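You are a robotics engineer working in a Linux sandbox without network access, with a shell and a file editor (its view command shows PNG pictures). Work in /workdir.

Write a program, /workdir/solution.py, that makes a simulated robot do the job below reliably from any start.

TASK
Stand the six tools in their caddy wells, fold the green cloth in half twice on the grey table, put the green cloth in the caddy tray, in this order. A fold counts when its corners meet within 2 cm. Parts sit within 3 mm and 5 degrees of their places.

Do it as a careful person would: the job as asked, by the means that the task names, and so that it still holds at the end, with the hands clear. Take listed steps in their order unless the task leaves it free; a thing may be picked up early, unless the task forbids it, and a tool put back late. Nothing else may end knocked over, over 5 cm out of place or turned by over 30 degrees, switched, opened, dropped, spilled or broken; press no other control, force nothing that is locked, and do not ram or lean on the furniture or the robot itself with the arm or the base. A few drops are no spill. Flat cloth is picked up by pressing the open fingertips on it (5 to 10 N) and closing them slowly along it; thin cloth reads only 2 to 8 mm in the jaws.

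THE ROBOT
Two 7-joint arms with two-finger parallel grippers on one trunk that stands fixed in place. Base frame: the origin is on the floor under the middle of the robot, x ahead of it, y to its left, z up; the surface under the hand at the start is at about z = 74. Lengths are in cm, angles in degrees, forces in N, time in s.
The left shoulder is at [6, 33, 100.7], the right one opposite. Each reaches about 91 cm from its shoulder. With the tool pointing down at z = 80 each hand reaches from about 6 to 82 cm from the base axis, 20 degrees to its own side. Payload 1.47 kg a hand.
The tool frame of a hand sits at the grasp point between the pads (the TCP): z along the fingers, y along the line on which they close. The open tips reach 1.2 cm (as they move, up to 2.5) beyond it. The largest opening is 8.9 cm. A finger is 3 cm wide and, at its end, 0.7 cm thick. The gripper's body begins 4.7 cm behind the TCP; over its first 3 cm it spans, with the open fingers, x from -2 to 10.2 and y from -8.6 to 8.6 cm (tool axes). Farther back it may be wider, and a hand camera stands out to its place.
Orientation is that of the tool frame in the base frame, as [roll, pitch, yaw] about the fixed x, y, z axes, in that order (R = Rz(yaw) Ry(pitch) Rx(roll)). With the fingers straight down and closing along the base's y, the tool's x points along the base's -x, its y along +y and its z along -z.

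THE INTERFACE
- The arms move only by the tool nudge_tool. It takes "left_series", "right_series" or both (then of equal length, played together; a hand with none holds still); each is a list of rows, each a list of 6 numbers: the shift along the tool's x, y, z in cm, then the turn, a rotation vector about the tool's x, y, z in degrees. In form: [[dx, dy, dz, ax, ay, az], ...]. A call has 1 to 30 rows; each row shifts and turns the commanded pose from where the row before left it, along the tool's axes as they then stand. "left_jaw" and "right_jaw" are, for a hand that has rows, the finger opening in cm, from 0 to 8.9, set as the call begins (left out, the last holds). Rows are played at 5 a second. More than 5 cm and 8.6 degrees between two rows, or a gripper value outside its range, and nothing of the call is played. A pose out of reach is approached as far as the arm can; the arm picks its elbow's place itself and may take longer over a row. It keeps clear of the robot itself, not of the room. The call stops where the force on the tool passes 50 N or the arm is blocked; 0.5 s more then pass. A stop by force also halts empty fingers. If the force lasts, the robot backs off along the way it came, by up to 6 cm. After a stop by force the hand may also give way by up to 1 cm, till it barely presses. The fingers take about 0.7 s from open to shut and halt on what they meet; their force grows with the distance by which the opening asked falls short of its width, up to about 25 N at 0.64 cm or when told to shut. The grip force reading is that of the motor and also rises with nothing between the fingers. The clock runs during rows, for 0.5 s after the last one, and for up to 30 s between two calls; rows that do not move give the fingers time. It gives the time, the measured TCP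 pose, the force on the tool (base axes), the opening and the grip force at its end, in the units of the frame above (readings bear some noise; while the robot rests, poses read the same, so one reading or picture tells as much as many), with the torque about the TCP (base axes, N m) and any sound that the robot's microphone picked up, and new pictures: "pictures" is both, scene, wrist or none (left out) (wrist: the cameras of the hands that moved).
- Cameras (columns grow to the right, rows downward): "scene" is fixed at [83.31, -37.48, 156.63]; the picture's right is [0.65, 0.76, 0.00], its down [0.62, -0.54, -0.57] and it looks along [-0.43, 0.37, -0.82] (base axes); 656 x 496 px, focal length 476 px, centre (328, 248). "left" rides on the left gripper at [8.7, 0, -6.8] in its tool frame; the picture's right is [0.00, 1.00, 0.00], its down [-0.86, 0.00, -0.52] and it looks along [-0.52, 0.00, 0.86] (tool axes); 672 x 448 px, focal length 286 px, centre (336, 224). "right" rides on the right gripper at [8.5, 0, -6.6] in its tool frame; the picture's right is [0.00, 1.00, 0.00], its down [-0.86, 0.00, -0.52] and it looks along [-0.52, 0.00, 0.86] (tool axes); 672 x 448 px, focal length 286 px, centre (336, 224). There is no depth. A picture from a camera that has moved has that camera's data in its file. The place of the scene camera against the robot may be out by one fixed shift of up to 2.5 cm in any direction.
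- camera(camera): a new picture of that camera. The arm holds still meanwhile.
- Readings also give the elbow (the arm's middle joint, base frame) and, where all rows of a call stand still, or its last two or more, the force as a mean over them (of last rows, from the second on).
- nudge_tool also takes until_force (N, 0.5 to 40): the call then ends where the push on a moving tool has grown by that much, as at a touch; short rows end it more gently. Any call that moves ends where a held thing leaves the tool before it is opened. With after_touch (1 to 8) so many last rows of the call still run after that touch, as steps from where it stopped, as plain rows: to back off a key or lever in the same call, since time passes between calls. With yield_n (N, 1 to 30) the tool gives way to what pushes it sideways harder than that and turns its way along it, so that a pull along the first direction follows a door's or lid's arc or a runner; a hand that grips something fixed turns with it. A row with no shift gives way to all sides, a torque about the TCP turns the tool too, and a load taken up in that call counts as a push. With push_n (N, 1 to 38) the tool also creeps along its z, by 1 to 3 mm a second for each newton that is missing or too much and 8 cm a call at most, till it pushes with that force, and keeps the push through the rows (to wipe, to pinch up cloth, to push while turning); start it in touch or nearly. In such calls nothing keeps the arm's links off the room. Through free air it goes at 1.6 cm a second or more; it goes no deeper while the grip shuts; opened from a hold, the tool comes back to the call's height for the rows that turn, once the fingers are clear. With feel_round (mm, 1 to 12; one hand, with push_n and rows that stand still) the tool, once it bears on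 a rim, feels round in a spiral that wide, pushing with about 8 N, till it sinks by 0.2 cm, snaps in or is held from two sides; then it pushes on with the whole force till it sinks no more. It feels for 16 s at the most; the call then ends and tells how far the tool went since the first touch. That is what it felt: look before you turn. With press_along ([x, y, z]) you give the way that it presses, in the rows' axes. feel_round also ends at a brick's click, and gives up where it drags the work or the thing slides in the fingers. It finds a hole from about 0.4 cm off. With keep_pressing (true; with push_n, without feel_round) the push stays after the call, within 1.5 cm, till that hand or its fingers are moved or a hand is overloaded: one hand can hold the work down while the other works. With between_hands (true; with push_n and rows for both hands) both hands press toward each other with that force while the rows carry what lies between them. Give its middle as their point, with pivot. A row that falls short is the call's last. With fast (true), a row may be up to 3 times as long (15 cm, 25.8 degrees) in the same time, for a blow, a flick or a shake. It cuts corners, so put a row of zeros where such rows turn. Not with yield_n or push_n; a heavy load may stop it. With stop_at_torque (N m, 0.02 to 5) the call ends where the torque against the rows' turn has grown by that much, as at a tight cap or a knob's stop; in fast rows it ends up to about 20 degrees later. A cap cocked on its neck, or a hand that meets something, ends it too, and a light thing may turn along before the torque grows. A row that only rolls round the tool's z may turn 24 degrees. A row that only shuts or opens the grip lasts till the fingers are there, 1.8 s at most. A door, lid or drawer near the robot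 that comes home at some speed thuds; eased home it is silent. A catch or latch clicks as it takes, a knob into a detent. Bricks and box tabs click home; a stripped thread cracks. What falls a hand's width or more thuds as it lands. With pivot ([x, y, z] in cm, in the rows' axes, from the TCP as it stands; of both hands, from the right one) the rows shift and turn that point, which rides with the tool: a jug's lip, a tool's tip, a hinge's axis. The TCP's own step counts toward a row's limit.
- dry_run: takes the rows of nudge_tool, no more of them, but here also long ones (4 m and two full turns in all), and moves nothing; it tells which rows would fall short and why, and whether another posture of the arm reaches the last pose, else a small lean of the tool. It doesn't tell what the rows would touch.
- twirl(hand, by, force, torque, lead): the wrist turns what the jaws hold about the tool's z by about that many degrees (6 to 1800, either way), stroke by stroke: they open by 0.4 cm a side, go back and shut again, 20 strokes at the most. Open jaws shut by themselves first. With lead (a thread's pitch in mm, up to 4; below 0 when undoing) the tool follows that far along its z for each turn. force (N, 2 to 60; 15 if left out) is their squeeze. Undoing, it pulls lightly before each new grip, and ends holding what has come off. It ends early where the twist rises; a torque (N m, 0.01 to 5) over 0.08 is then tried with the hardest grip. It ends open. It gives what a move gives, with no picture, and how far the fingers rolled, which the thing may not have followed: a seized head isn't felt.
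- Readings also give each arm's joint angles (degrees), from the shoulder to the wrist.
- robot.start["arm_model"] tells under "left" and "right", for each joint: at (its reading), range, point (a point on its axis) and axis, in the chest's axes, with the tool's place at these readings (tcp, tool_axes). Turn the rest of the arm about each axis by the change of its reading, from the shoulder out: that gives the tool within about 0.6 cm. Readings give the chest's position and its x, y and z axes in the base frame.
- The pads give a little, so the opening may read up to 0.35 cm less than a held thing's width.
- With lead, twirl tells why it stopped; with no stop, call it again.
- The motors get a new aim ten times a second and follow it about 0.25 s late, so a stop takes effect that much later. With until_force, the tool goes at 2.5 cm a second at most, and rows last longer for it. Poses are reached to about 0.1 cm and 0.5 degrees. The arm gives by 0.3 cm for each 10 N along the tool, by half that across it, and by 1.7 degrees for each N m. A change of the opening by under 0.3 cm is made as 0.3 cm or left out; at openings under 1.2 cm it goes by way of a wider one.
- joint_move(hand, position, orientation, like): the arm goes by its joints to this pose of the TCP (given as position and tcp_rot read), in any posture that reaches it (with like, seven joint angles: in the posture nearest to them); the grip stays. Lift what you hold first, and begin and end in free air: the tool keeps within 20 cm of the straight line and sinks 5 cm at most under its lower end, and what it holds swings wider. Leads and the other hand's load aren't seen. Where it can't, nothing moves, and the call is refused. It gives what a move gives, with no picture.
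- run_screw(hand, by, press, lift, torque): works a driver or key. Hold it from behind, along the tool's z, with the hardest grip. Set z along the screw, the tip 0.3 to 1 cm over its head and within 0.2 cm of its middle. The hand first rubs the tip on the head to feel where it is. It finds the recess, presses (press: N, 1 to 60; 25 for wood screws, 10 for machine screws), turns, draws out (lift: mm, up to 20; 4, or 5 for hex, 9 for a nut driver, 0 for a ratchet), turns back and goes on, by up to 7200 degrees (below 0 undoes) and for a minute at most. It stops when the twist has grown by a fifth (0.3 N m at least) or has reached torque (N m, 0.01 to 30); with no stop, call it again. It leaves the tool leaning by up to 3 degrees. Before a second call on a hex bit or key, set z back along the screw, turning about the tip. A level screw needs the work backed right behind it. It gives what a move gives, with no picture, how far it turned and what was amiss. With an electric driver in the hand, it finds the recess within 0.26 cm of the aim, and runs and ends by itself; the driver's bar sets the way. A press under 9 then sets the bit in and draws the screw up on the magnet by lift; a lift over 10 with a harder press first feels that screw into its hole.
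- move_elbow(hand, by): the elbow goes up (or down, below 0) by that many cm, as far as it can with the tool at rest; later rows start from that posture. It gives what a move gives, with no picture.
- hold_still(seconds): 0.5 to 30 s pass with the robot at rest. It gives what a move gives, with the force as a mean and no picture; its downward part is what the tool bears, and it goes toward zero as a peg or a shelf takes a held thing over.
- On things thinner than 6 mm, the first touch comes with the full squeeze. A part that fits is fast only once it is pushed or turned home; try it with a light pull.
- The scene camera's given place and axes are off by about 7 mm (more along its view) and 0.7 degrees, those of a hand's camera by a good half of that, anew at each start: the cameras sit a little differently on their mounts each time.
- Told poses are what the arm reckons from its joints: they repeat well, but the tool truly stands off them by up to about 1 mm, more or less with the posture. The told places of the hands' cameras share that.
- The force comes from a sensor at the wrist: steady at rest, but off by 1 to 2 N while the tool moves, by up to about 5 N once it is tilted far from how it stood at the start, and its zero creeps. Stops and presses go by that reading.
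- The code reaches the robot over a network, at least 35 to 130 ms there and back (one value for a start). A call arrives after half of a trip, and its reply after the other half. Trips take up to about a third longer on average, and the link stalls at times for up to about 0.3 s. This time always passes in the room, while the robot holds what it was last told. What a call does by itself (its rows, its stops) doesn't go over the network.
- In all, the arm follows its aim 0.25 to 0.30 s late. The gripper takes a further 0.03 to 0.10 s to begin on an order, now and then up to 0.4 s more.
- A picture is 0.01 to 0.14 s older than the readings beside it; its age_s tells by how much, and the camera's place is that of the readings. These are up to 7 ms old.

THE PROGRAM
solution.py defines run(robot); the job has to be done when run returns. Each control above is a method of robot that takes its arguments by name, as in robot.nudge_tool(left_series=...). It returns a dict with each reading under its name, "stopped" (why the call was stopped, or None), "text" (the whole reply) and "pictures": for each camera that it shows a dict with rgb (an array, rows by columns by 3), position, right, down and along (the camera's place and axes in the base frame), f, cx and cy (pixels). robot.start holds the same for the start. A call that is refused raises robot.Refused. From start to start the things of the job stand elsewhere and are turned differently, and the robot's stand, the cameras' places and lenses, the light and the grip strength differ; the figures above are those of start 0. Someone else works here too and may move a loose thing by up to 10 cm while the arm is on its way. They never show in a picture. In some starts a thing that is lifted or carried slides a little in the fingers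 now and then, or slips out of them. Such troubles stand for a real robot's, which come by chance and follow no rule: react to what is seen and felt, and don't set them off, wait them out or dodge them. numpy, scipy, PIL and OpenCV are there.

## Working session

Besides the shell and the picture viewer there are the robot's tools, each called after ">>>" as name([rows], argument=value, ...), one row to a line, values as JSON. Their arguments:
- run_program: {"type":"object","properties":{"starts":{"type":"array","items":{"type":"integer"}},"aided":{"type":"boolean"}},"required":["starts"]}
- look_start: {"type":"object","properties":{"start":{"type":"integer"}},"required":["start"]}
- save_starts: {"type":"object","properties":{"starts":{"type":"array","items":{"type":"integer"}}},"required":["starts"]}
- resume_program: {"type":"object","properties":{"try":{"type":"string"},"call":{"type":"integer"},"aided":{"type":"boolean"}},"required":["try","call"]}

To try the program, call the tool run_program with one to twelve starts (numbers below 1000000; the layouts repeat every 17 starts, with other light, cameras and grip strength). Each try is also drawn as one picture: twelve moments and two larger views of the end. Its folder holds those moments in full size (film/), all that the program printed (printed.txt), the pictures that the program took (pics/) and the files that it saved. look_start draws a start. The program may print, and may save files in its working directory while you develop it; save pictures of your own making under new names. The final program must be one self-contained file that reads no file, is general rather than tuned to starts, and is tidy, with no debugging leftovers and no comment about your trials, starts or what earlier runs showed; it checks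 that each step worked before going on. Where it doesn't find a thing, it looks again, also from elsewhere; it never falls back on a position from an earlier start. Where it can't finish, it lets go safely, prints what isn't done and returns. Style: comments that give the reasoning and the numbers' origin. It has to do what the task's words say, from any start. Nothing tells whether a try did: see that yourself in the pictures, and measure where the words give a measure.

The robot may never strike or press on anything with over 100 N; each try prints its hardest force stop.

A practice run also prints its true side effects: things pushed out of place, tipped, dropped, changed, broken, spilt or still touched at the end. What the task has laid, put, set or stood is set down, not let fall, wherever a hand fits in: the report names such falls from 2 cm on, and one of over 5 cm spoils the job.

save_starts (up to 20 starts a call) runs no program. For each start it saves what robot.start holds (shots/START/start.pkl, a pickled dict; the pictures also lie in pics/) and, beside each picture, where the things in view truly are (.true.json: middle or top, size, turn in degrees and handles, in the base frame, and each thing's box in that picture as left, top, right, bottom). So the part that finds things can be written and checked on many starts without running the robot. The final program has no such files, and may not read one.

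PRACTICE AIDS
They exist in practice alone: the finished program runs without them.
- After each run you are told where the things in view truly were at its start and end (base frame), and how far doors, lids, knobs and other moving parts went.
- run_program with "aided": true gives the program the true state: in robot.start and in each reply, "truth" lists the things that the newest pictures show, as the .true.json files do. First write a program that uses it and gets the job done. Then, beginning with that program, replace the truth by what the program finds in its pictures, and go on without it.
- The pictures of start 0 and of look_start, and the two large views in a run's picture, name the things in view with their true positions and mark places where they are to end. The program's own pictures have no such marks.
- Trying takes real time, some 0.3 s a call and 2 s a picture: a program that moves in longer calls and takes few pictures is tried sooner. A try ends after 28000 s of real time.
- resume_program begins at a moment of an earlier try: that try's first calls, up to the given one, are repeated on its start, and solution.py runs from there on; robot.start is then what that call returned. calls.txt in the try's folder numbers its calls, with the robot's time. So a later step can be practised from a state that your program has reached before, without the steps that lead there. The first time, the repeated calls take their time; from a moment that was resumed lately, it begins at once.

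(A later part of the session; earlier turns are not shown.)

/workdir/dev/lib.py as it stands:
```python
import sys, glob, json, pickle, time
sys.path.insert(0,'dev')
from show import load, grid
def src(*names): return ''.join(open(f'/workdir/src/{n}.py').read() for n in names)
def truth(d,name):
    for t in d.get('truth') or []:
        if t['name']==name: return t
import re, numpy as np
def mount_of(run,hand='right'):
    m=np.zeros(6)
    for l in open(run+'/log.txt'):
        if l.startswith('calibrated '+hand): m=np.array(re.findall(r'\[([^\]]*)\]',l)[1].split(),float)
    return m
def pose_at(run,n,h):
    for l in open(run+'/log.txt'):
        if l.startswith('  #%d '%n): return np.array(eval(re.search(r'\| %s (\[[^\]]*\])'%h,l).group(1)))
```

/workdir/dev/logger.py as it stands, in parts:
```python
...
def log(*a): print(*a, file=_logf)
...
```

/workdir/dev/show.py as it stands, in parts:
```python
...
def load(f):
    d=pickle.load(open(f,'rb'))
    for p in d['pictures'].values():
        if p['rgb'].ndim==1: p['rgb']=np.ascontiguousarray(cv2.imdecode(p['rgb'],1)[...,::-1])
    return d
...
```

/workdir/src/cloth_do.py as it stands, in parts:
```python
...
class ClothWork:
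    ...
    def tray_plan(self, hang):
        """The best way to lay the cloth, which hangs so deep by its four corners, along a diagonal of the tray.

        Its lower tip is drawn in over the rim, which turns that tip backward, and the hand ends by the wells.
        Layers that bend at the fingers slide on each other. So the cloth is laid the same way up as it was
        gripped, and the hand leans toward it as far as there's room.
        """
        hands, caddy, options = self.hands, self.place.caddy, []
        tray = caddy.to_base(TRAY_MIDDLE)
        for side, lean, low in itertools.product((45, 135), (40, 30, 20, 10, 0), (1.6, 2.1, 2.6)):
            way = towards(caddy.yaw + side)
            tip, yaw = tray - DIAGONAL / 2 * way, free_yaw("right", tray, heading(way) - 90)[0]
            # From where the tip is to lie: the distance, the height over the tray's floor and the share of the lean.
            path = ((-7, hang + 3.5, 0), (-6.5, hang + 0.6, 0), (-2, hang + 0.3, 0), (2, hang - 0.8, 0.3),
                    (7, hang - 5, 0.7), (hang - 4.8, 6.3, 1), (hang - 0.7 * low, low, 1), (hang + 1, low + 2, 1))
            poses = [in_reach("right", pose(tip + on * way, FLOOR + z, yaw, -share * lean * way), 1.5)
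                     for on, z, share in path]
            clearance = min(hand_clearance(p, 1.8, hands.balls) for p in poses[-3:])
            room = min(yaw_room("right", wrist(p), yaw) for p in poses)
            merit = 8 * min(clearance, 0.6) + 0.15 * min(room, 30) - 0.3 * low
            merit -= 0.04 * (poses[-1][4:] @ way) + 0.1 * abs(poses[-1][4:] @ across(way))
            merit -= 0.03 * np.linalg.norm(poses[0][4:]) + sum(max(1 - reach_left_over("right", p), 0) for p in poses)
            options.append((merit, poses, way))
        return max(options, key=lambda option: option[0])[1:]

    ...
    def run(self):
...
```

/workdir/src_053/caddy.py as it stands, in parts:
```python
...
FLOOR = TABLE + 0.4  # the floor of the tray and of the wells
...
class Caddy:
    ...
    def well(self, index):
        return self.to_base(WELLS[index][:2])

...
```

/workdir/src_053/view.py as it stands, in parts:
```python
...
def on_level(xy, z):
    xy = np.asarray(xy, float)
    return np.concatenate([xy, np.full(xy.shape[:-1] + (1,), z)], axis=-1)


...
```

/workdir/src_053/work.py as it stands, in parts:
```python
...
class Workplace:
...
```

```bash
cd /workdir; cat src/cloth_see.py src/main.py; cat dev/base2.py dev/m_t1.py dev/mk2.sh dev/judge053.py; ls dev
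```

```text
# ---------------------------------------------------------------------------
# Seeing the cloth
# ---------------------------------------------------------------------------

CLOTH = 31.5   # the side of the square cloth, measured lying flat
SPACING = 0.1  # cm between the points of an outline


def greenness(view):
    """About 0.33 on the cloth, 0.17 where it shines, and near 0 on grey and on teal."""
    r, g, b = cv2.split(cv2.GaussianBlur(view.rgb, (0, 0), 0.8))
    return (g - np.maximum(r, b)) / (g + 0.12)


def fit_line(points):
    middle = points.mean(axis=0)
    direction = np.linalg.svd(points - middle, full_matrices=False)[2][0]
    return middle, direction * np.sign(direction @ (points[-1] - points[0]))


def crossing(a, u, b, v):
    return a + u * ((b - a) @ across(v)) / (u @ across(v))


class Corner:
    """A jutting point of the cloth's outline, with the two edges that run from it."""

    def __init__(self, outline, index):
        lines, wobble = [], 0.0
        for way in (1, -1):
            # Each edge is taken from 0.4 to 2.6 cm off the tip, which is rounded in the picture.
            arm = outline.points[(index + way * np.arange(4, 26)) % len(outline.points)]
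            middle, direction = fit_line(arm)
            wobble = max(wobble, np.std((arm - middle) @ across(direction)))
            lines.append((middle, direction))
        (_, first), (_, second) = lines
        self.angle, self.inward = np.degrees(np.arccos(np.clip(first @ second, -1, 1))), unit(first + second)
        self.index, self.point = index, outline.points[index]
        meeting = crossing(*lines[0], *lines[1]) if 25 < self.angle < 150 else self.point
        blunt = dist(meeting, self.point)
        if blunt < 0.5:
            self.point = meeting
        # A corner of the cloth itself that lies flat is square, sharp and straight-edged;
        # what a fold makes of the outline seldom is all three. Under 1 is a sure one.
        self.doubt = np.linalg.norm([(self.angle - 90) / 9, blunt / 0.55, wobble / 0.06])


class Box:
    """A rectangle round an outline's points, leaving out the few that jut most. Its length lies along `way`."""

    def __init__(self, points, way):
        self.way, self.axes = way, np.array([way, across(way)])
        low, high = np.percentile(points @ self.axes.T, (7, 93), axis=0)
        self.middle, self.size = (low + high) / 2 @ self.axes, high - low
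        self.length, self.width = self.size
        self.points = (points - self.middle) @ self.axes.T
        self.off = np.abs((np.abs(self.points) - self.size / 2).max(axis=1))
        self.misfit = self.off.max()

    def to_base(self, local):
        return self.middle + np.asarray(local, float) @ self.axes

    def edge(self, axis, end, round_about, within, at=None):
        """Where the outline truly crosses that axis at one end (1 or -1), by a line through a stretch of it."""
        out, along = self.points[:, axis], self.points[:, 1 - axis]
        stretch = (end * out > 0) & (np.abs(along - round_about) < within)
        return np.polyval(np.polyfit(along[stretch], out[stretch], 1), round_about if at is None else at)

    def corner(self, *ends):
        """Where the two sides at a corner would meet, and how blunt it is: by its distance from there or its width."""
        at = np.array(ends) * self.size / 2
        meeting = np.array([self.edge(k, ends[k], at[1 - k] - 6 * ends[1 - k], 3, at[1 - k]) for k in (0, 1)])
        # Within 0.6 cm of its tip a sharp corner looks about 1.7 cm wide, a dog-eared one 3 cm or more.
        out = self.points @ unit(ends)
        width = np.ptp(self.points[out > out.max() - 0.6] @ across(unit(ends)))
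        return meeting, max(np.linalg.norm(self.points - meeting, axis=1).min(), width - 1.7)

    def corners(self):
        """The four corners in turn, how blunt each is, and the side from each to the next; the first is the back."""
        corners, blunt = map(np.array, zip(*(self.corner(*ends) for ends in ((-1, -1), (-1, 1), (1, 1), (1, -1)))))
        return corners, blunt, np.linalg.norm(corners - np.roll(corners, -1, axis=0), axis=1)


class Outline:
    """The edge of the largest green patch in a view, as it lies on the level z."""

    def __init__(self, view, z):
        self.view, self.z = view, z
        self.green = greenness(view)
        fine = cv2.resize(self.green, None, fx=3, fy=3, interpolation=cv2.INTER_LINEAR) > 0.14
        contours = cv2.findContours(fine.astype(np.uint8), cv2.RETR_EXTERNAL, cv2.CHAIN_APPROX_NONE)[0]
        self.area, self.corners, self.whole = 0.0, [], False
        if not contours or max(map(cv2.contourArea, contours)) < 9 * 300:
            return
        points = view.on_plane((max(contours, key=cv2.contourArea)[:, 0] - 1) / 3, z)
        points = ndimage.gaussian_filter1d(points, 2.0, axis=0, mode="wrap")
        run = np.r_[0, np.cumsum(np.linalg.norm(np.diff(points, axis=0), axis=1))]
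        self.points = np.column_stack([np.interp(np.arange(0, run[-1], SPACING), run, c) for c in points.T])
        x, y = self.points.T
        self.area = (x @ np.roll(y, -1) - y @ np.roll(x, -1)) / 2
        if self.area < 0:
            self.points, self.area = self.points[::-1], -self.area
        self.middle = (self.points.min(axis=0) + self.points.max(axis=0)) / 2
        moments = cv2.moments(self.points.astype(np.float32))
        self.centre = np.array([moments["m10"], moments["m01"]]) / moments["m00"]

        # The edge isn't the cloth's own at the picture's border or beside the black fingers.
        pixels = view.pixels(on_level(self.points, z))
        black = (cv2.blur(view.rgb.max(axis=2), (3, 3)) < 0.3) & (self.green < 0.1)
        black = cv2.morphologyEx(black.astype(np.uint8), cv2.MORPH_OPEN, np.ones((5, 5)))
        seen = view.inside(pixels) & (sample(cv2.dilate(black, np.ones((9, 9))), pixels) == 0)
        self.whole = seen.mean() > 0.99

        ahead = np.roll(self.points, -18, axis=0) - self.points
        behind = self.points - np.roll(self.points, 18, axis=0)
        bend = wrap(heading(ahead.T) - heading(behind.T))
        clear = ndimage.minimum_filter1d(seen, 31, mode="wrap")
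        peaks = (bend == ndimage.maximum_filter1d(bend, 31, mode="wrap")) & (bend > 35) & clear
        self.corners = [Corner(self, i) for i in np.flatnonzero(peaks)]

    def covers(self, points):
        """For each point on the table, whether the cloth lies there."""
        return sample(self.green, self.view.pixels(on_level(points, self.z))) > 0.14

    def agreement(self, other, point):
        """The share of the spots round the point on which both outlines agree, of those that the other's view shows."""
        spots = point + np.array(list(itertools.product(np.arange(-4, 4.1, 0.5), repeat=2)))
        pixels = other.view.pixels(on_level(spots, self.z))
        spots = spots[other.view.inside(pixels) & (sample(other.view.clear, pixels) > 0.5)]
        return np.mean(self.covers(spots) == other.covers(spots))

    def between(self, a, b):
        """The edge from one corner to another, the shorter way round, and the way into the cloth from it."""
        steps = int(wrap(b.index - a.index, len(self.points)))
        edge = self.points[(a.index + np.sign(steps) * np.arange(abs(steps))) % len(self.points)]
        return edge, np.sign(steps) * across(unit(b.point - a.point))

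    def box(self, way):
        """The rectangle that fits the edge best, with its first axis about along `way`."""
        boxes = [Box(self.points, towards(heading(way) + turn)) for turn in np.arange(-44, 45, 4)]
        rough = min(boxes, key=lambda box: box.off.mean()).way
        boxes = [Box(self.points, towards(heading(rough) + turn)) for turn in np.arange(-3, 3.1, 0.5)]
        return min(boxes, key=lambda box: box.off.mean())


# ---------------------------------------------------------------------------
# The job
# ---------------------------------------------------------------------------

JOB = ("stand the tools in their wells", "fold the cloth twice", "put the cloth in the tray")


def run(robot):
    robot = Logged(robot)  # DEV
    place, cloth = Workplace(robot), None
    try:
        place.get_ready()
        ToolWork(place).run()
        log('TOOLS DONE', place.arms.time())  # DEV
        cloth = ClothWork(place)
        cloth.run()
        log('DONE', place.arms.time(), 'ROUGH' * cloth.rough)  # DEV
        print("The folds don't look true: the corners may lie over 2 cm apart." if cloth.rough else "Done.")
    except (GiveUp, Setback) as trouble:
        log('END', trouble)  # DEV
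        done = 0 if cloth is None else 1 + (cloth.folds == 2)
        print(f"Not done: {'; '.join(JOB[done:])} ({trouble}).")
    for hand in HANDS:
        with contextlib.suppress(Setback):
            place.park(hand)

CALS = __CALS__
MOMENTS = {455.2: ('053_start301', 'CBAD', 23.5), 428.4: ('053_start304', 'CBAD', 18.5)}
def restore(robot, folds=1):
    t = robot.start['time_s']; key = min(MOMENTS, key=lambda m: abs(m - t)) if not globals().get('KEY') else KEY
    name, stack, edge = MOMENTS[key]; cad, ml, mr, near, left = CALS[name]
    place = Workplace(Logged(robot)); place.caddy = Caddy(cad); place.mount = {'left': np.array(ml), 'right': np.array(mr)}; place.table.near, place.table.left = near, left
    for t in place.tools: t.foot = on_level(place.caddy.well(t.well), FLOOR); t.sunk = 2.0
    c = ClothWork(place); c.hands.edge = edge; c.folds, c.fold_way = folds, -RIGHT; c.hands.where = np.array([edge + 14, EDGE_Y + 2.4]); c.stack = ['ABCD'.index(k) for k in stack]
    log('** restored', name)
    return c
def tell(c, label):
    t = c.arms.robot.truth('green cloth')
    if not t: return log('**', label, 'not shown')
    C = np.array(t['own_corners'])[c.stack]; m = np.linalg.norm(C[:, None] - C, axis=2).max()
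    if c.hands.held or c.arms.pose('right')[2] < 78 and c.arms.gap('right') > 0.3 and dist(C.mean(0), c.arms.pose('right')[:3]) < 5:
        s = 'tool ' + ' '.join(str(np.round((p - c.arms.pose('right')[:3]) @ c.arms.tool_axes('right'), 1)) for p in C)
    else:
        a = towards(heading(C[:, :2].mean(0) - np.array(t['centre'][:2])) + 225)
        s = ' '.join('(%.1f %.1f %.1f)' % ((p - C[3])[:2] @ a, (p - C[3])[:2] @ across(a), p[2] - C[3, 2]) for p in C[:3]) + ' z%.1f' % C[3, 2]
    log('** %-10s' % label, s, 'max %.1f' % m, 'g %.2f' % c.arms.gap('right'), c.arms.robot.n)
def watch(c):
    """a picture, and so the truth, after every call of the right hand once the second fold is made"""
    call = c.arms.call
    def watched(control, **a):
        on = c.folds == 2 and control == 'nudge_tool' and 'right_series' in a and c.watching
        if on: a['pictures'] = 'wrist'
        r = call(control, **a)
        if on: tell(c, 'z%.0f' % c.arms.pose('right')[2])
        return r
    c.arms.call = watched; c.watching = True
def DEV_shot(s, label): pass
def tray_pat(c, depth=1.6, push=8, rows=4):
    t = c.arms.robot.truth('green cloth'); C = np.array(t['own_corners']); inward = unit(np.array(t['centre'][:2]) - C[:, :2].mean(0))
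    merit, p = c.hands.pinch_pose('right', C[c.stack[3], :2] + depth * inward, heading(inward), 0, level=FLOOR)
    log('** pat', depth, push, rows, merit, p)
    c.watching = False
    c.place.go(right=c.place.way_to('right', at_height(p, FLOOR + 6)), jaw=0)
    c.hands.sink({'right': p}, 0); c.watching = True
    c.arms.stay(['right'], rows, push_n=push); c.hands.rise(['right']); c.arms.stay(['right'], 10)
def guarded(f):
    def run(robot):
        try: f(robot)
        except (GiveUp, Setback) as e: log('END', e)
        except Exception as e:
            import traceback; log('CRASH', traceback.format_exc()); print('CRASH', e)
    return run
@guarded
def run(robot):
    c = restore(robot); watch(c)
    for k in range(8):
        if c.step(0): break
    c.arms.stay(['right'], 20)
    tray_pat(c); tray_pat(c, 3.0, 15, 25)
python3 - "$1" <<'PY'
import sys
open('/workdir/dev/_x.py','w').write(open('/workdir/dev/base2.py').read().replace('__CALS__',open('/workdir/dev/cals.json').read())+open(sys.argv[1]).read())
PY
python3 dev/build.py dev/_x.py
import numpy as np
W={'pot':(6.01,12.2),'bottle':(-6.42,7.2),'blower':(-0.41,12.2),'brush':(-0.41,7.2),'spray':(-6.42,12.2),'swab':(6.01,7.2)}
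D={
300:((46.4,11.2,105),[(28.2,12.8),(36.3,2.0),(30,6.5),(34.8,7.8),(31.5,.7),(33.1,13.9)],(46.7,10.9),[[41.3,1.7,74.6],[41.6,1.4,74.5],[41.0,2.3,75.4],[41.2,1.7,75.3]]),
301:((42.1,-.2,11),[(44.5,17.9),(33.4,10.5),(38.2,16.6),(39.3,11.6),(32.4,15.4),(45.6,12.9)],(42.3,.5),[[48.1,9.7,75.0],[48.5,8.7,75.5],[48.7,8.3,75.8],[47.8,10.0,74.5]]),
302:((43.5,9.1,158.4),[(31.6,-4.7),(45,-4.6),(37.6,-7),(39.5,-2.3),(43.2,-9.3),(33.5,.1)],(43.8,9),[[48.4,-0.7,74.7],[47.8,-1.0,74.9],[47.5,-0.9,75.3],[48.2,-0.7,74.5]]),
303:((42.6,17.4,-164),[(41.7,-.7),(52.2,7.5),(47.8,1),(46.5,5.9),(53.6,2.6),(40.3,4.1)],(42.9,17.7),[[51.9,12.4,74.7],[52.1,12.0,74.8],[51.9,12.1,75.7],[51.7,12.5,74.5]]),
304:((37.8,19.6,-125),[(48.4,4.9),(51.5,17.9),(52,10.2),(48,13.1),(55.6,15.1),(44.4,7.8)],(38.6,20.1),[[49.2,22.6,74.7],[49.2,21.7,74.7],[48.9,21.3,75.8],[48.6,22.8,74.5]]),
305:((42,15.7,-129),[(51.7,.2),(55.5,13.1),(55.7,5.3),(51.7,8.4),(59.4,10),(47.7,3.4)],(43.1,15.4),[[53.6,16.5,74.8],[53.3,15.7,74.9],[53.8,17.3,75.2],[52.4,16.0,76.1]]),
306:((37.3,14.8,-91),[(54.4,8.6),(49.5,21),(54.5,15),(49.5,15.1),(54.5,21),(49.4,8.7)],(38.1,15.8),[[45.7,23.1,74.8],[45.7,22.8,75.0],[45.8,22.6,75.3],[45.6,23.2,74.5]]),
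307:((45.7,-2.6,52),[(35.9,12.7),(32.1,-.2),(31.8,7.6),(35.9,4.5),(28.2,2.9),(39.8,9.5)],(45.7,-2.1),[[35.2,-4.0,75.5],[35.4,-3.5,75.4],[34.9,-3.8,74.5],[36.0,-2.9,75.8]]),
308:((42.1,9.9,86.4),[(25.3,17),(29.5,4.2),(25,10.5),(30,10.3),(24.5,4.6),(30.2,16.6)],(41.9,9.9),[[33.9,3.3,74.8],[34.1,2.7,75.4],[34.1,3.0,75.7],[33.8,2.9,74.5]]),
309:((49.4,4.6,94),[(31.8,9.2),(37.7,-2.7),(32.4,2.8),(37.3,3.3),(32.8,-3.2),(36.8,9.6)],(49.4,4.5),[[42.3,-3.2,74.6],[42.6,-3.8,74.7],[42.4,-3.4,75.2],[42.5,-3.7,74.5]]),
310:((41.8,1.6,-171),[(38.7,-16.3),(50.1,-9.5),(45,-15.2),(44.2,-10.4),(50.8,-14.3),(37.8,-11.5)],(42.1,1.2),[[50.0,-5.4,74.6],[50.9,-5.4,74.6],[50.7,-5.2,74.9],[50.2,-5.3,74.5]]),
311:((34.6,1.3,-87),[(52,-3.9),(46.5,8.2),(51.7,2.5),(46.7,2.2),(51.4,8.5),(47,-4.2)],(35,1.5),[[42.2,9.6,75.2],[42.5,8.6,74.9],[42.6,8.7,75.8],[42.0,9.4,74.9]])}
for k,(tr,tools,mid,c) in D.items():
    a=np.radians(tr[2]); A=np.array([[np.cos(a),np.sin(a)],[-np.sin(a),np.cos(a)]])
    own=lambda p:(np.array(p)[...,:2]-tr[:2])@A.T
    e=[np.linalg.norm(own(t)+(0,-5)-w) for t,w in zip(tools,W.values())]
    c=np.array(c); d=np.linalg.norm(c[:,None]-c,axis=2); d2=np.linalg.norm((c[:,None]-c)[...,:2],axis=2)
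    print(k,'tool err max %.2f'%max(e),'corners 3D %.2f 2D %.2f'%(d.max(),d2.max()),'cloth mid',own(mid).round(1),'corner out %.1f'%np.abs(own(c)).max())
print()
for k,(tr,tools,mid,c) in D.items():
    c=np.array(c); c=c[np.argsort(-c[:,2],kind='stable')]; d=c[:,:2].mean(0)-mid; d/=np.linalg.norm(d)
    a=np.arctan2(d[1],d[0])+np.radians(225); A=np.array([[np.cos(a),np.sin(a)],[-np.sin(a),np.cos(a)]])
    print(k,*[np.r_[(p-c[3])[:2]@A.T,p[2]-c[3,2]].round(1) for p in c[:3]])
_main.py
_t.py
_v.py
_x.py
a_f1.py
a_sh.py
base0.py
base1.py
base2.py
build.py
cals.json
corners.py
crop.py
e1.py
e2.py
e3.py
e4.py
e5.py
ear.py
earz.py
ed.py
edge.py
f1rows.pkl
f2.py
flat.py
judge053.py
lam.py
lib.py
logger.py
looks.py
m_all.py
m_catch.py
m_cloth.py
m_ear.py
m_ear2.py
m_exp.py
m_f2.py
m_sl.py
m_t1.py
m_tip.py
m_tools.py
mk.py
mk2.sh
mock.py
mock2.py
mock3.py
offcal.py
overview.py
p1.py
p1f.py
p2.py
p3.py
p4.py
p4f.py
p5.py
p6.py
p7.py
pc.py
places.pkl
plan.py
r1.py
s3.sh
s4.sh
sheet.py
show.py
sl.py
sum.sh
sum2.sh
t_brush.py
t_cad.py
t_cad2.py
t_col.py
t_ear2.py
t_f1.py
t_f1b.py
t_f2.py
t_geo.py
t_geo2.py
t_hue.py
t_len.py
t_mid.py
t_near.py
t_out.py
t_plan.py
t_raise.py
t_search.py
t_shape.py
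t_survey.py
t_tool.py
t_tool2.py
t_tool3.py
t_tool4.py
t_tool5.py
t_tool6.py
t_tray.py
t_tray2.py
t_well.py
top.py
v.sh
x.py
zc.py
```

```bash
cd /workdir; grep -n "^\*\*" runs/052_start203/log.txt | tail -12; grep -n "def DEV_layers" -A14 dev/logger.py; grep -n "def DEV_shot" -A14 dev/logger.py; cat dev/t_tray2.py | head -40; cat src/motion.py | sed -n 1,140p
```

```text
335:** aim1 0.0 0.3
364:** sides 1 [32.13 15.74 31.55 16.07] [0.25 0.39 0.29 0.28] [ 0.2 -0.6  0.2] [-0.2 -0.2  0.2]
368:** edge 23.494348056853898 24.0 [-1.4 -0.3  0.4]
384:** sides 1 [31.36 15.97 31.13 16.08] [0.24 0.67 0.32 0.33] [ 0.2 -0.3  1.1] [-0.1 -0.1  0.2]
396:** gripped 2 0.29 MEET [0.2, 0.7, 31.0, 31.1, 31.6, 31.7] [[29.6, -4.6, 0.1], [-1.5, -4.7, 0.2], [-2.1, -4.7, -0.1], [29.5, -4.5, -0.1]] [-7.2, -63.7, -126.0, 165.1, -1.9, 23.7, -37.2] 177
405:** sides 2 [16.05 16.27 16.   16.03] [0.46 0.2  0.26 0.05] [-0.9  0.2  0.9] [-0.8  0.   0.4] [-0.1  0.2  0.2] max 1.3
420:** sides 2 [15.97 16.32 16.   16.11] [0.48 0.44 0.25 0.03] [-1.3  0.8  1.9] [-1.3  0.6  1.4] [-0.4  0.6  0.9] max 2.4
435:** sides 2 [15.97 16.27 16.01 16.09] [0.47 0.44 0.26 0.03] [-1.4  0.8  1.7] [-1.4  0.6  1.2] [-0.6  0.6  0.9] max 2.4
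441:** tray plan 9.0 (135, 10, 1.6, np.float64(1.57), 129) [ 24.35  13.93  97.38 -84.02   0.     0.  ] [ 49.56  16.57  76.   -84.02  -9.95  -1.04]
453:** gripped 4 0.61 MEET [0.3, 0.8, 0.9, 1.0, 1.5, 1.8] [[-2.4, 0.4, 0.8], [-2.9, -0.2, 1.2], [-3.1, -0.1, 1.4], [-1.7, 0.3, 0.4]] [-11.0, -67.3, -128.8, 165.5, -14.7, 23.7, -28.8] 205
462:** laid 0.43 MEET [0.6, 0.6, 0.7, 0.9, 1.1, 1.6] [[0.5, -0.3, 2.6], [0.5, 0.2, 2.9], [0.5, -0.3, 3.3], [0.4, 0.1, 1.8]] [39.2, 59.5, 13.8, 56.5, -5.7, 72.4, -46.8] 211
472:** sides 2 [15.97 15.95 16.29 16.02] [0.33 0.23 0.33 0.22] [ 0.1 -0.1  0.9] [-0.2 -0.3  0.3] [0.  0.  0.2] max 0.9
85:def DEV_layers(s, box):
86-    c = DEV_corners(s)
87-    if c is None: return ''
88-    l = np.c_[(c[:, :2] - box.middle) @ box.axes.T, c[:, 2] - TABLE]; l = l[np.argsort(-l[:, 2])]
89-    if s.folds == 2: return ' '.join(str(np.round(p - l[3], 1)) for p in l[:3]) + ' max ' + DEV_meet(s).split()[-1][:-1]
90-    return ' '.join(str(np.round(p[0] - p[-1], 1)) for p in (l[l[:, 1] > 0], l[l[:, 1] < 0]) if len(p))
76:def DEV_shot(s, label):
77-    s.arms.stay(['right'], 1, pictures='wrist'); c = DEV_corners(s)
78-    if c is not None: log('**', label, s.arms.gap('right'), DEV_meet(s), np.round(c - s.arms.pose('right')[:3], 1).tolist(), s.arms.reading['right_joint angles'], s.arms.robot.n)
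79-def DEV_aim(s, ends):
80-    C = DEV_corners(s)
81-    if C is None: return
82-    line = ends[1] - ends[0]; a, b = (C[:, :2] - np.mean(ends, axis=0)) @ line, (C[:, :2] - np.mean(ends, axis=0)) @ across(line)
83-    pairs = [(int(np.argmax(k * a + b)), int(np.argmax(k * a - b))) for k in (-1, 1)]
84-    log('** aim1', *['%.1f' % ((e - C[list(p), :2].mean(0)) @ across(unit(line))) for e, p in zip(ends, pairs)])
85-def DEV_layers(s, box):
86-    c = DEV_corners(s)
87-    if c is None: return ''
88-    l = np.c_[(c[:, :2] - box.middle) @ box.axes.T, c[:, 2] - TABLE]; l = l[np.argsort(-l[:, 2])]
89-    if s.folds == 2: return ' '.join(str(np.round(p - l[3], 1)) for p in l[:3]) + ' max ' + DEV_meet(s).split()[-1][:-1]
90-    return ' '.join(str(np.round(p[0] - p[-1], 1)) for p in (l[l[:, 1] > 0], l[l[:, 1] < 0]) if len(p))
from lib import *
exec(src('motion','view','caddy','tool_see','cloth_see','work','tool_do','cloth_do'))
np.set_printoptions(precision=1, suppress=True, linewidth=200); log=lambda *a: print(*a) if 'tray' in a[0] else None
for k,pl in sorted(pickle.load(open('dev/places.pkl','rb')).items()):
    place=Workplace(type('R',(),{'start':{}})); place.caddy=Caddy(pl); place.table.near=20; place.table.left=30
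    for t in place.tools: t.foot=on_level(place.caddy.well(t.well),FLOOR)
    print(k,end=' '); ClothWork(place).tray_plan(19.0)
"""Stand six tools in their caddy wells, fold the green cloth twice and lay it in the caddy's tray.

All is found with the hand cameras, which are first calibrated on the caddy. Both parts of the
job are loops that look at the work, do what it needs next and look again, so that a slip or a
thing that was moved is put right by the next round. Lengths are in cm, angles in degrees.
"""
import contextlib
import itertools

import cv2
import numpy as np
from scipy import ndimage
from scipy.optimize import least_squares, minimize
from scipy.spatial.transform import Rotation

# ---------------------------------------------------------------------------
# Moving the hands
#
# A pose is [x, y, z, yaw, lean_x, lean_y]: the place of the shut fingertips,
# the hand's turn about the vertical (0: camera toward the robot, fingers
# closing along y) and the degrees by which the fingers point toward +x and +y.
# ---------------------------------------------------------------------------

HANDS = ("left", "right")
SHOULDER = {"left": np.array([6.0, 33.0, 100.7]), "right": np.array([6.0, -33.0, 100.7])}
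SIDE = {"left": 1, "right": -1}
OTHER = {"left": "right", "right": "left"}
TIP = 2.5    # the shut fingertips lie this far beyond the TCP
OPEN = 8.9   # the largest opening


class Setback(Exception):
    """An attempt failed; it's worth a new look and another one."""


class GiveUp(Exception):
    """A step can't be finished; the text says why."""


def unit(v):
    v = np.asarray(v, float)
    return v / (np.linalg.norm(v) + 1e-12)


def heading(v):
    return np.degrees(np.arctan2(v[1], v[0]))


def towards(degrees):
    return np.array([np.cos(np.radians(degrees)), np.sin(np.radians(degrees))])


def across(v):
    """v turned a quarter to the left."""
    return np.array([-v[1], v[0]])


def wrap(degrees, period=360.0):
    return (degrees + period / 2) % period - period / 2


def dist(a, b):
    return float(np.linalg.norm(np.asarray(a) - np.asarray(b)))


def pose(xy, z, yaw, lean=(0.0, 0.0)):
    return np.array([xy[0], xy[1], z, yaw, lean[0], lean[1]], float)


def at_height(p, z):
    return pose(p, z, p[3], p[4:])


def axes(p):
    """The tool's axes (columns) at a pose."""
    lean = Rotation.from_rotvec([p[5], -p[4], 0.0], degrees=True)
    return (lean * Rotation.from_euler("z", p[3], degrees=True)).as_matrix() @ np.diag([-1.0, 1.0, -1.0])


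def backed_off(p, by):
    """The pose, drawn back along the fingers."""
    return p - np.r_[by * axes(p)[:, 2], 0, 0, 0]


def wrist(p):
    """From the arm model: the wrist lies 24.7 cm behind the TCP."""
    return p[:3] - (TIP + 24.7) * axes(p)[:, 2]


def reach_left_over(hand, p):
    """How much farther (cm) the arm could stretch at this pose.

    The wrist's joint stands 7.6 cm off the tool's axis and comes at most 64.9 cm from the shoulder.
    """
    z = axes(p)[:, 2]
    to_shoulder = SHOULDER[hand] - wrist(p)
    along = to_shoulder @ z
    return 64.9 - np.hypot(along, np.linalg.norm(to_shoulder - along * z) - 7.6)


def middle_yaw(hand, xy):
    """The yaw at which the last joint is in the middle of its range: the camera points away along the arm."""
    return heading(np.asarray(xy[:2]) - SHOULDER[hand][:2]) + SIDE[hand] * 180


def yaw_room(hand, xy, yaw):
    """How many degrees the last joint is from its nearer stop."""
    return 180 - abs(yaw - middle_yaw(hand, xy))


def free_yaw(hand, xy, yaw):
    """The yaw, give or take full turns, as the last joint can do it, and its room."""
    yaw = middle_yaw(hand, xy) + wrap(yaw - middle_yaw(hand, xy))
    return yaw, yaw_room(hand, xy, yaw)


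def in_reach(hand, p, spare=2.5):
    """The pose, leant no more than the arm needs to get there.

    Nearer than 24 cm to the shoulder the wrist would straighten out and might flip over.
    """
    outward = unit(p[:2] - SHOULDER[hand][:2]) * (1 if reach_left_over(hand, p) < spare else -1)
    for lean in range(0, 42, 2):
        q = pose(p, p[2], p[3], p[4:] + lean * outward)
        if reach_left_over(hand, q) >= spare and dist(wrist(q), SHOULDER[hand]) >= 24:
            break
    return q


def finger_tips(opening):
    """How far the fingertips lie beyond the TCP: the fingers swing back as they open."""
    return np.interp(opening, (2, 4, 6, OPEN), (TIP, 2.4, 2.1, 1.2))


def hand_boxes(opening):
    """Boxes round one half of the hand, in tool axes from the shut fingertips: (least, most).

    Finger, its root, its knuckle, the body with the camera, and the wrist.
    """
    half, tip = opening / 2, finger_tips(opening) - TIP
```

```bash
cd /workdir; cat > dev/t_shift.py <<'EOF'
import re, glob, numpy as np, sys
np.set_printoptions(precision=1, suppress=True, linewidth=200)
def arrs(l): return [np.array(list(map(float,a.split()))) for a in re.findall(r'\[([^\[\]]*)\]', l) if ',' not in a]
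for pat in sys.argv[1:]:
  for f in sorted(glob.glob('runs/%s/log.txt'%pat)):
    L=[l for l in open(f) if l.startswith('**')]
    ti=[i for i,l in enumerate(L) if 'tray plan' in l]
    if not ti: continue
    g=[i for i,l in enumerate(L) if 'gripped 2' in l]
    if not g: continue
    s=[l for l in L[g[-1]:ti[-1]] if 'sides 2' in l]
    e=[l for l in L[ti[-1]:] if 'sides 2' in l]
    if not s or not e: continue
    a0=arrs(s[0]); a1=arrs(e[0]); tp=arrs(L[ti[-1]])[-1]
    try:
        print(f[5:17], 'D %4.0f lean %3.0f z %.1f'%(tp[3]+270, np.hypot(*tp[4:]), tp[2]-74.4), 'table',*a0[2:5], s[0].split()[-1], '| tray',*a1[2:5], e[0].split()[-1], '| d', a1[2]-a0[2], a1[3]-a0[3], a0[0], a0[1])
    except Exception as x: print(f, x)
EOF
python3 dev/t_shift.py '050_*' '051_*' '052_*'; python3 - <<'EOF'
import subprocess
print(subprocess.run('diff /workdir/src_052/cloth_do.py /workdir/src_053/cloth_do.py | grep -n "0.14\|pat" ', shell=True, capture_output=True, text=True).stdout)
EOF
grep -n "0.14, 0" src_05[012]/cloth_do.py
```

```text
052_start202 D  190 lean  10 z 1.6 table [-0.6  0.2  1.2] [-0.8  0.   0.8] [-0.3  0.2  0.1] 1.4 | tray [ 0.3 -0.1  0.9] [-0.1 -0.3  0.7] [ 0.1 -0.   0.2] 1.0 | d [ 0.9 -0.3 -0.3] [ 0.7 -0.3 -0.1] [16.1 15.9 16.1 16. ] [0.7 0.1 0.4 0. ]
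052_start203 D  186 lean  10 z 1.6 table [-0.9  0.2  0.9] [-0.8  0.   0.4] [-0.1  0.2  0.2] 1.3 | tray [ 0.1 -0.1  0.9] [-0.2 -0.3  0.3] [0.  0.  0.2] 0.9 | d [ 1.  -0.3  0. ] [ 0.6 -0.3 -0.1] [16.1 16.3 16.  16. ] [0.5 0.2 0.3 0.1]
052_start204 D  224 lean  10 z 1.6 table [-0.4  0.7  1.4] [-0.8  0.7  0.4] [-0.5  0.5  0.3] 1.6 | tray [0.5 0.5 0.9] [0.2 0.4 0.4] [-0.1  0.3  0.2] 1.1 | d [ 0.9 -0.2 -0.5] [ 1.  -0.3  0. ] [16.1 16.1 16.1 15.9] [0.5 0.3 0.3 0.1]
052_start205 D    7 lean  40 z 2.1 table [-0.3 -0.6  2.4] [-0.7  0.   1.2] [ 0.5 -0.5  0.1] 2.5 | tray [ 0.4 -0.7  1.6] [-0.5 -0.2  0.8] [ 0.1 -0.2  0.2] 1.8 | d [ 0.7 -0.1 -0.8] [ 0.2 -0.2 -0.4] [15.8 16.4 15.9 16.1] [0.3 0.4 0.3 0.1]
052_start206 D   42 lean  40 z 2.1 table [-0.8 -1.1  0.5] [-0.8 -0.2  0.4] [-0.2 -1.9  0. ] 1.9 | tray [0.1 0.3 0.6] [-0.3  1.2  0.4] [0.3 1.6 0.1] 1.7 | d [0.9 1.4 0.1] [0.5 1.4 0. ] [15.9 16.2 16.5 16.1] [0.3 0.3 0.4 0.5]
052_start207 D   50 lean  40 z 2.1 table [-0.7  0.3  0.4] [-1.1  0.4  0.1] [-0.   0.3  0.1] 1.2 | tray [0.  0.1 0.5] [-0.6  0.1  0.3] [0.1 0.2 0.2] 0.7 | d [ 0.7 -0.2  0.1] [ 0.5 -0.3  0.2] [16.3 16.  15.7 16. ] [0.7 0.2 0.4 0.2]
052_start208 D  144 lean  40 z 2.1 table [0.1 0.3 0.5] [-0.1  0.3  0.3] [-0.4  0.2  0.1] 0.6 | tray [0.8 0.2 0.5] [ 0.2 -0.   0.4] [-0.3  0.   0.1] 1.2 | d [ 0.7 -0.1  0. ] [ 0.3 -0.3  0.1] [15.8 15.9 16.  16.2] [0.5 0.2 0.4 0.2]
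052_start209 D  227 lean  30 z 1.6 table [-1.1  0.4  1.3] [-0.6  0.5  0.8] [-0.8  0.3  0.6] 1.7 | tray [0.2 0.6 1.1] [0.4 0.7 0.8] [-0.1  0.2  0.6] 1.3 | d [ 1.3  0.2 -0.2] [1.  0.2 0. ] [16.2 16.3 16.3 15.8] [0.5 0.2 0.3 0.1]
052_start210 D   78 lean  40 z 2.1 table [0.1 0.  1. ] [ 0.6 -0.4  0.2] [ 0.7 -0.6  0. ] 1.3 | tray [-0.   0.4  0.9] [ 0.1 -0.1  0.2] [-0.4  0.5  0.2] 1.0 | d [-0.1  0.4 -0.1] [-0.5  0.3  0. ] [16.6 15.9 15.8 16.4] [0.8 0.3 0.4 0.2]
052_start211 D   43 lean  40 z 2.1 table [0.3 0.7 1.3] [0.5 0.6 0.9] [ 0.3 -0.4  0.2] 1.6 | tray [0.8 0.2 0.9] [0.7 0.2 0.6] [ 0.1 -0.5  0.2] 1.2 | d [ 0.5 -0.5 -0.4] [ 0.2 -0.4 -0.3] [16.5 15.7 16.1 16.1] [0.8 0.4 0.3 0.1]
34:>     def pat(self, outline, corner, inward):
102:>         path = [(on, TABLE + z, 0) for on, z in ((-40, 45), (-40, 39), (-20, 17), (-2, 2), (0, 1))]
103:>         hands.lay({"right": end}, {"right": np.clip(p[3], -300, -240)}, -RIGHT, path, step=3)
122:>         self.patted = False                   # whether the four corners have been pressed down
138:<                (0.79, 0.54, 2.5, -40), (0.93, 0.3, 0.25, -40), (1, 0.14, 0, -40))
140:>                (0.79, 0.54, 2.5, -40), (0.92, 0.3, 0.25, -40), (0.99, 0.14, 0, -40))
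144:>         hands.where, self.folds, self.fold_way, self.patted = middle + CLOTH / 4 * way, 2, -way, False
154:>         if not self.patted:
156:>             self.patted = True
157:>             hands.pat(outline, end, way)

src_050/cloth_do.py:641:               (0.73, 0.54, 1, -40), (0.91, 0.3, 0.4, -40), (1, 0.14, 0, -40))
src_051/cloth_do.py:651:               (0.79, 0.54, 2.5, -40), (0.93, 0.3, 0.25, -40), (1, 0.14, 0, -40))
src_052/cloth_do.py:651:               (0.79, 0.54, 2.5, -40), (0.93, 0.3, 0.25, -40), (1, 0.14, 0, -40))<stdin>:2: SyntaxWarning: invalid escape sequence '\|'
```

```bash
cd /workdir; python3 dev/judge053.py | tail -12; cat > dev/t_tray3.py <<'EOF'
from lib import *
S=src('motion','view','caddy','tool_see','cloth_see','work','tool_do','cloth_do')
S=S.replace("options.append((merit, poses, way))","options.append((merit, poses, way)); ALL.append((merit, side, lean, low, clearance, room, yaw+270, -poses[-2][4:]@way, np.linalg.norm(poses[0][4:])))")
exec(S)
np.set_printoptions(precision=1, suppress=True, linewidth=200); log=lambda *a: None
for k,pl in sorted(pickle.load(open('dev/places.pkl','rb')).items()):
    place=Workplace(type('R',(),{'start':{}})); place.caddy=Caddy(pl); place.table.near=20; place.table.left=30
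    for t in place.tools: t.foot=on_level(place.caddy.well(t.well),FLOOR)
    ALL=[]; ClothWork(place).tray_plan(19.0)
    print(k, np.round(pl[:3]), end=' ')
    for side in (45,135):
        b=max(a for a in ALL if a[1]==side); print('| m %5.1f s%3d lean %2d low %.1f clr %4.1f room %4.0f D %4.0f truelean %3.0f l0 %2.0f'%b, end=' ')
    print()
EOF
cd dev; python3 t_tray3.py 2>&1 | tail -20 || true; cd ..; python3 dev/t_tray3.py | tail -20
```

```text
300 [1.  0.4 0.9] [0.4 0.3 0.8] [0.4 0.2 0.1]
301 [1.8 0.6 1.3] [1.4 0.5 1. ] [0.3 0.2 0.5]
302 [0.6 0.4 0.8] [0.3 0.4 0.4] [-0.2 -0.1  0.2]
303 [-0.1  0.4  1.2] [-0.3  0.6  0.3] [-0.2  0.1  0.2]
304 [1.1 1.1 1.3] [-0.2  0.6  0.2] [0.6 1.1 0.2]
305 [ 1.1 -0.6  1.3] [-0.7 -0.4  0.4] [0.8 0.3 0.1]
306 [0.6 0.2 0.8] [0.4 0.1 0.5] [0.1 0.1 0.3]
307 [ 1.4 -0.3  1.3] [ 0.  -0.4  1. ] [ 0.5 -0.2  0.9]
308 [ 0.1 -0.3  1.2] [-0.2 -0.3  0.9] [ 0.4 -0.1  0.3]
309 [0.3 0.1 0.7] [-0.1 -0.1  0.2] [0.5 0.2 0.1]
310 [-0.5 -0.   0.4] [0.2 0.1 0.1] [-0.7  0.2  0.1]
311 [0.7 0.6 0.9] [-0.2  0.2  0.3] [0.8 0.5 0. ]
Traceback (most recent call last):
  File "/workdir/dev/t_tray3.py", line 6, in <module>
    for k,pl in sorted(pickle.load(open('dev/places.pkl','rb')).items()):
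                                   ~~~~^^^^^^^^^^^^^^^^^^^^^^^
FileNotFoundError: [Errno 2] No such file or directory: 'dev/places.pkl'
0 [ 42.  15. 269.] | m   8.5 s 45 lean  0 low 2.6 clr  0.6 room  151 D  134 truelean   0 l0  0 | m   9.1 s135 lean 10 low 1.6 clr  1.7 room  100 D  224 truelean  10 l0  0 
1 [42.  0. 52.] | m   5.4 s 45 lean  0 low 2.6 clr  0.6 room   10 D  277 truelean   0 l0  0 | m  10.3 s135 lean 40 low 2.1 clr  0.9 room   34 D    7 truelean  40 l0  0 
2 [37. 10. 87.] | m   2.5 s 45 lean  0 low 2.6 clr  0.6 room  -10 D  312 truelean   0 l0  0 | m   9.9 s135 lean 40 low 2.1 clr  0.9 room   74 D   42 truelean  40 l0 14 
3 [44.  4. 94.] | m   3.9 s 45 lean  0 low 2.6 clr  0.6 room   -1 D  -41 truelean   0 l0  0 | m   9.7 s135 lean 40 low 2.1 clr  0.9 room   96 D   49 truelean  40 l0 18 
4 [ 43.  -3. 189.] | m   8.5 s 45 lean  0 low 2.6 clr  0.6 room   97 D   54 truelean   0 l0  2 | m  10.3 s135 lean 40 low 2.1 clr  0.9 room  145 D  144 truelean  40 l0  0 
5 [ 40.   1. 272.] | m   8.5 s 45 lean  0 low 2.6 clr  0.6 room  156 D  137 truelean   0 l0  0 | m  10.0 s135 lean 30 low 1.6 clr  1.3 room   92 D  227 truelean  30 l0  0 
6 [ 46.   9. 122.] | m   7.2 s 45 lean  0 low 2.6 clr  0.6 room   24 D  -13 truelean   0 l0 14 | m   9.6 s135 lean 40 low 2.1 clr  0.9 room  115 D   77 truelean  40 l0 24 
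7 [45. 13. 88.] | m   2.2 s 45 lean  0 low 2.6 clr  0.6 room  -12 D  313 truelean   0 l0  0 | m   9.4 s135 lean 40 low 2.1 clr  0.9 room   84 D   43 truelean  40 l0 30 
8 [45.  8. 91.] | m   3.1 s 45 lean  0 low 2.6 clr  0.6 room   -6 D  -44 truelean   0 l0  0 | m   9.6 s135 lean 40 low 2.1 clr  0.9 room   92 D   46 truelean  40 l0 24 
9 [ 42.   0. 152.] | m   8.3 s 45 lean  0 low 2.6 clr  0.6 room   57 D   17 truelean   0 l0  8 | m  10.3 s135 lean 40 low 2.1 clr  0.9 room  138 D  107 truelean  40 l0  0 
10 [ 43.   6. 282.] | m   8.5 s 45 lean  0 low 2.6 clr  0.6 room  163 D  147 truelean   0 l0  0 | m   9.7 s135 lean 30 low 1.6 clr  1.3 room   79 D  237 truelean  28 l0  0 
11 [ 42.  10. 104.] | m   4.5 s 45 lean  0 low 2.6 clr  0.6 room    3 D  -31 truelean   0 l0  0 | m   9.6 s135 lean 40 low 2.1 clr  0.9 room   99 D   59 truelean  40 l0 22 
12 [41.  5. 11.] | m   8.5 s 45 lean  0 low 2.6 clr  0.6 room   69 D  236 truelean   0 l0  0 | m   4.8 s135 lean  0 low 1.6 clr  2.0 room    3 D  -34 truelean   0 l0  0 
13 [ 42.   4. 158.] | m   8.1 s 45 lean  0 low 2.6 clr  0.6 room   60 D   23 truelean   0 l0 14 | m  10.3 s135 lean 40 low 2.1 clr  0.9 room  141 D  113 truelean  40 l0  0 
14 [ 44.  13. 196.] | m   7.7 s 45 lean  0 low 2.6 clr  0.6 room   95 D   61 truelean   0 l0 28 | m  10.1 s135 lean 40 low 2.1 clr  0.9 room  151 D  151 truelean  40 l0  0 
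15 [ 42.  17. 235.] | m   8.0 s 45 lean  0 low 2.6 clr  0.6 room  122 D  100 truelean   0 l0 18 | m   9.0 s135 lean 10 low 1.6 clr  1.7 room  130 D  190 truelean  10 l0  0 
16 [ 46.  13. 231.] | m   8.0 s 45 lean  0 low 2.6 clr  0.6 room  123 D   96 truelean   0 l0 16 | m   9.2 s135 lean 10 low 1.6 clr  1.7 room  129 D  186 truelean  10 l0  0 
```

```bash
cd /workdir; cat dev/looks.py; cat dev/offcal.py | head -60
```

```text
"""looks.py COLS run ... : the top views of the cloth in an unlogged run"""
from offcal import *
import os
S=int(os.environ.get('S',200)); ims=[]; CALS=json.load(open('dev/cals.json'))
for run in sys.argv[2:]:
    for f in sorted(glob.glob(f'runs/{run}/pics/*_right.png')):
        p=json.load(open(f[:-3]+'json'))
        if p['along'][2]>-0.95 or abs(p['right'][1]+1)>0.01 or int(os.path.basename(f)[:3])<90: continue
        v=pview(f,np.array(CALS[run][2])); o=Outline(v,TABLE+.2)
        if o.area<40: continue
        g=np.arange(S)/S*44-22; P=np.stack(np.meshgrid(-g,-g,indexing='ij'),-1)+o.middle
        im=np.clip(sample(v.rgb,v.pixels(on_level(P,TABLE+.2)))[...,::-1]*170,0,255).astype(np.uint8).copy()
        cv2.putText(im,run[9:]+' '+os.path.basename(f)[:3]+' %d'%o.area,(3,13),0,0.45,(0,0,0),1); ims.append(im)
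grid(ims,int(sys.argv[1]),1,'viz/a.png'); print(len(ims))
"""calibration of an unlogged run, redone from its pictures"""
from lib import *
exec(src('motion','view','caddy','tool_see','cloth_see','work','tool_do','cloth_do')); log=lambda *a:None
CAM={'left':np.array([8.7,0,-6.8]),'right':np.array([8.5,0,-6.6])}; CA=np.array([[0,1,0],[-.857,0,-.515],[-.515,0,.857]]).T
def pview(f,mount=np.zeros(6),gap=8.9):
    p=json.load(open(f[:-3]+'json')); p['rgb']=cv2.imread(f)[...,::-1]; v=View(p,mount); h='left' if 'left' in f else 'right'
    R=v.told_axes@CA.T; v.hide_fingers(v.told_origin-R@CAM[h]+TIP*R[:,2],R,gap); return v
def cal(run):
    fs=iter([f for f in sorted(glob.glob(run+'/pics/*.png')) if '/000_' not in f])
    place=Workplace(type('R',(),{'start':{}})); place.park=lambda h:None
    def look(h,p):
        f=next(fs); assert h in f,(h,f); return pview(f,place.mount[h])
    place.look=look; place.get_ready(); return place
if __name__=='__main__':
    out={}
    for run in sorted(glob.glob('runs/'+sys.argv[1])):
        p=cal(run); out[run[5:]]=(p.caddy.place.round(3).tolist(),p.mount['left'].round(3).tolist(),p.mount['right'].round(3).tolist(),float(p.table.near),float(p.table.left)); print(run,out[run[5:]])
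    try: old=json.load(open('dev/cals.json'))
    except Exception: old={}
    json.dump({**old,**out},open('dev/cals.json','w'))
```

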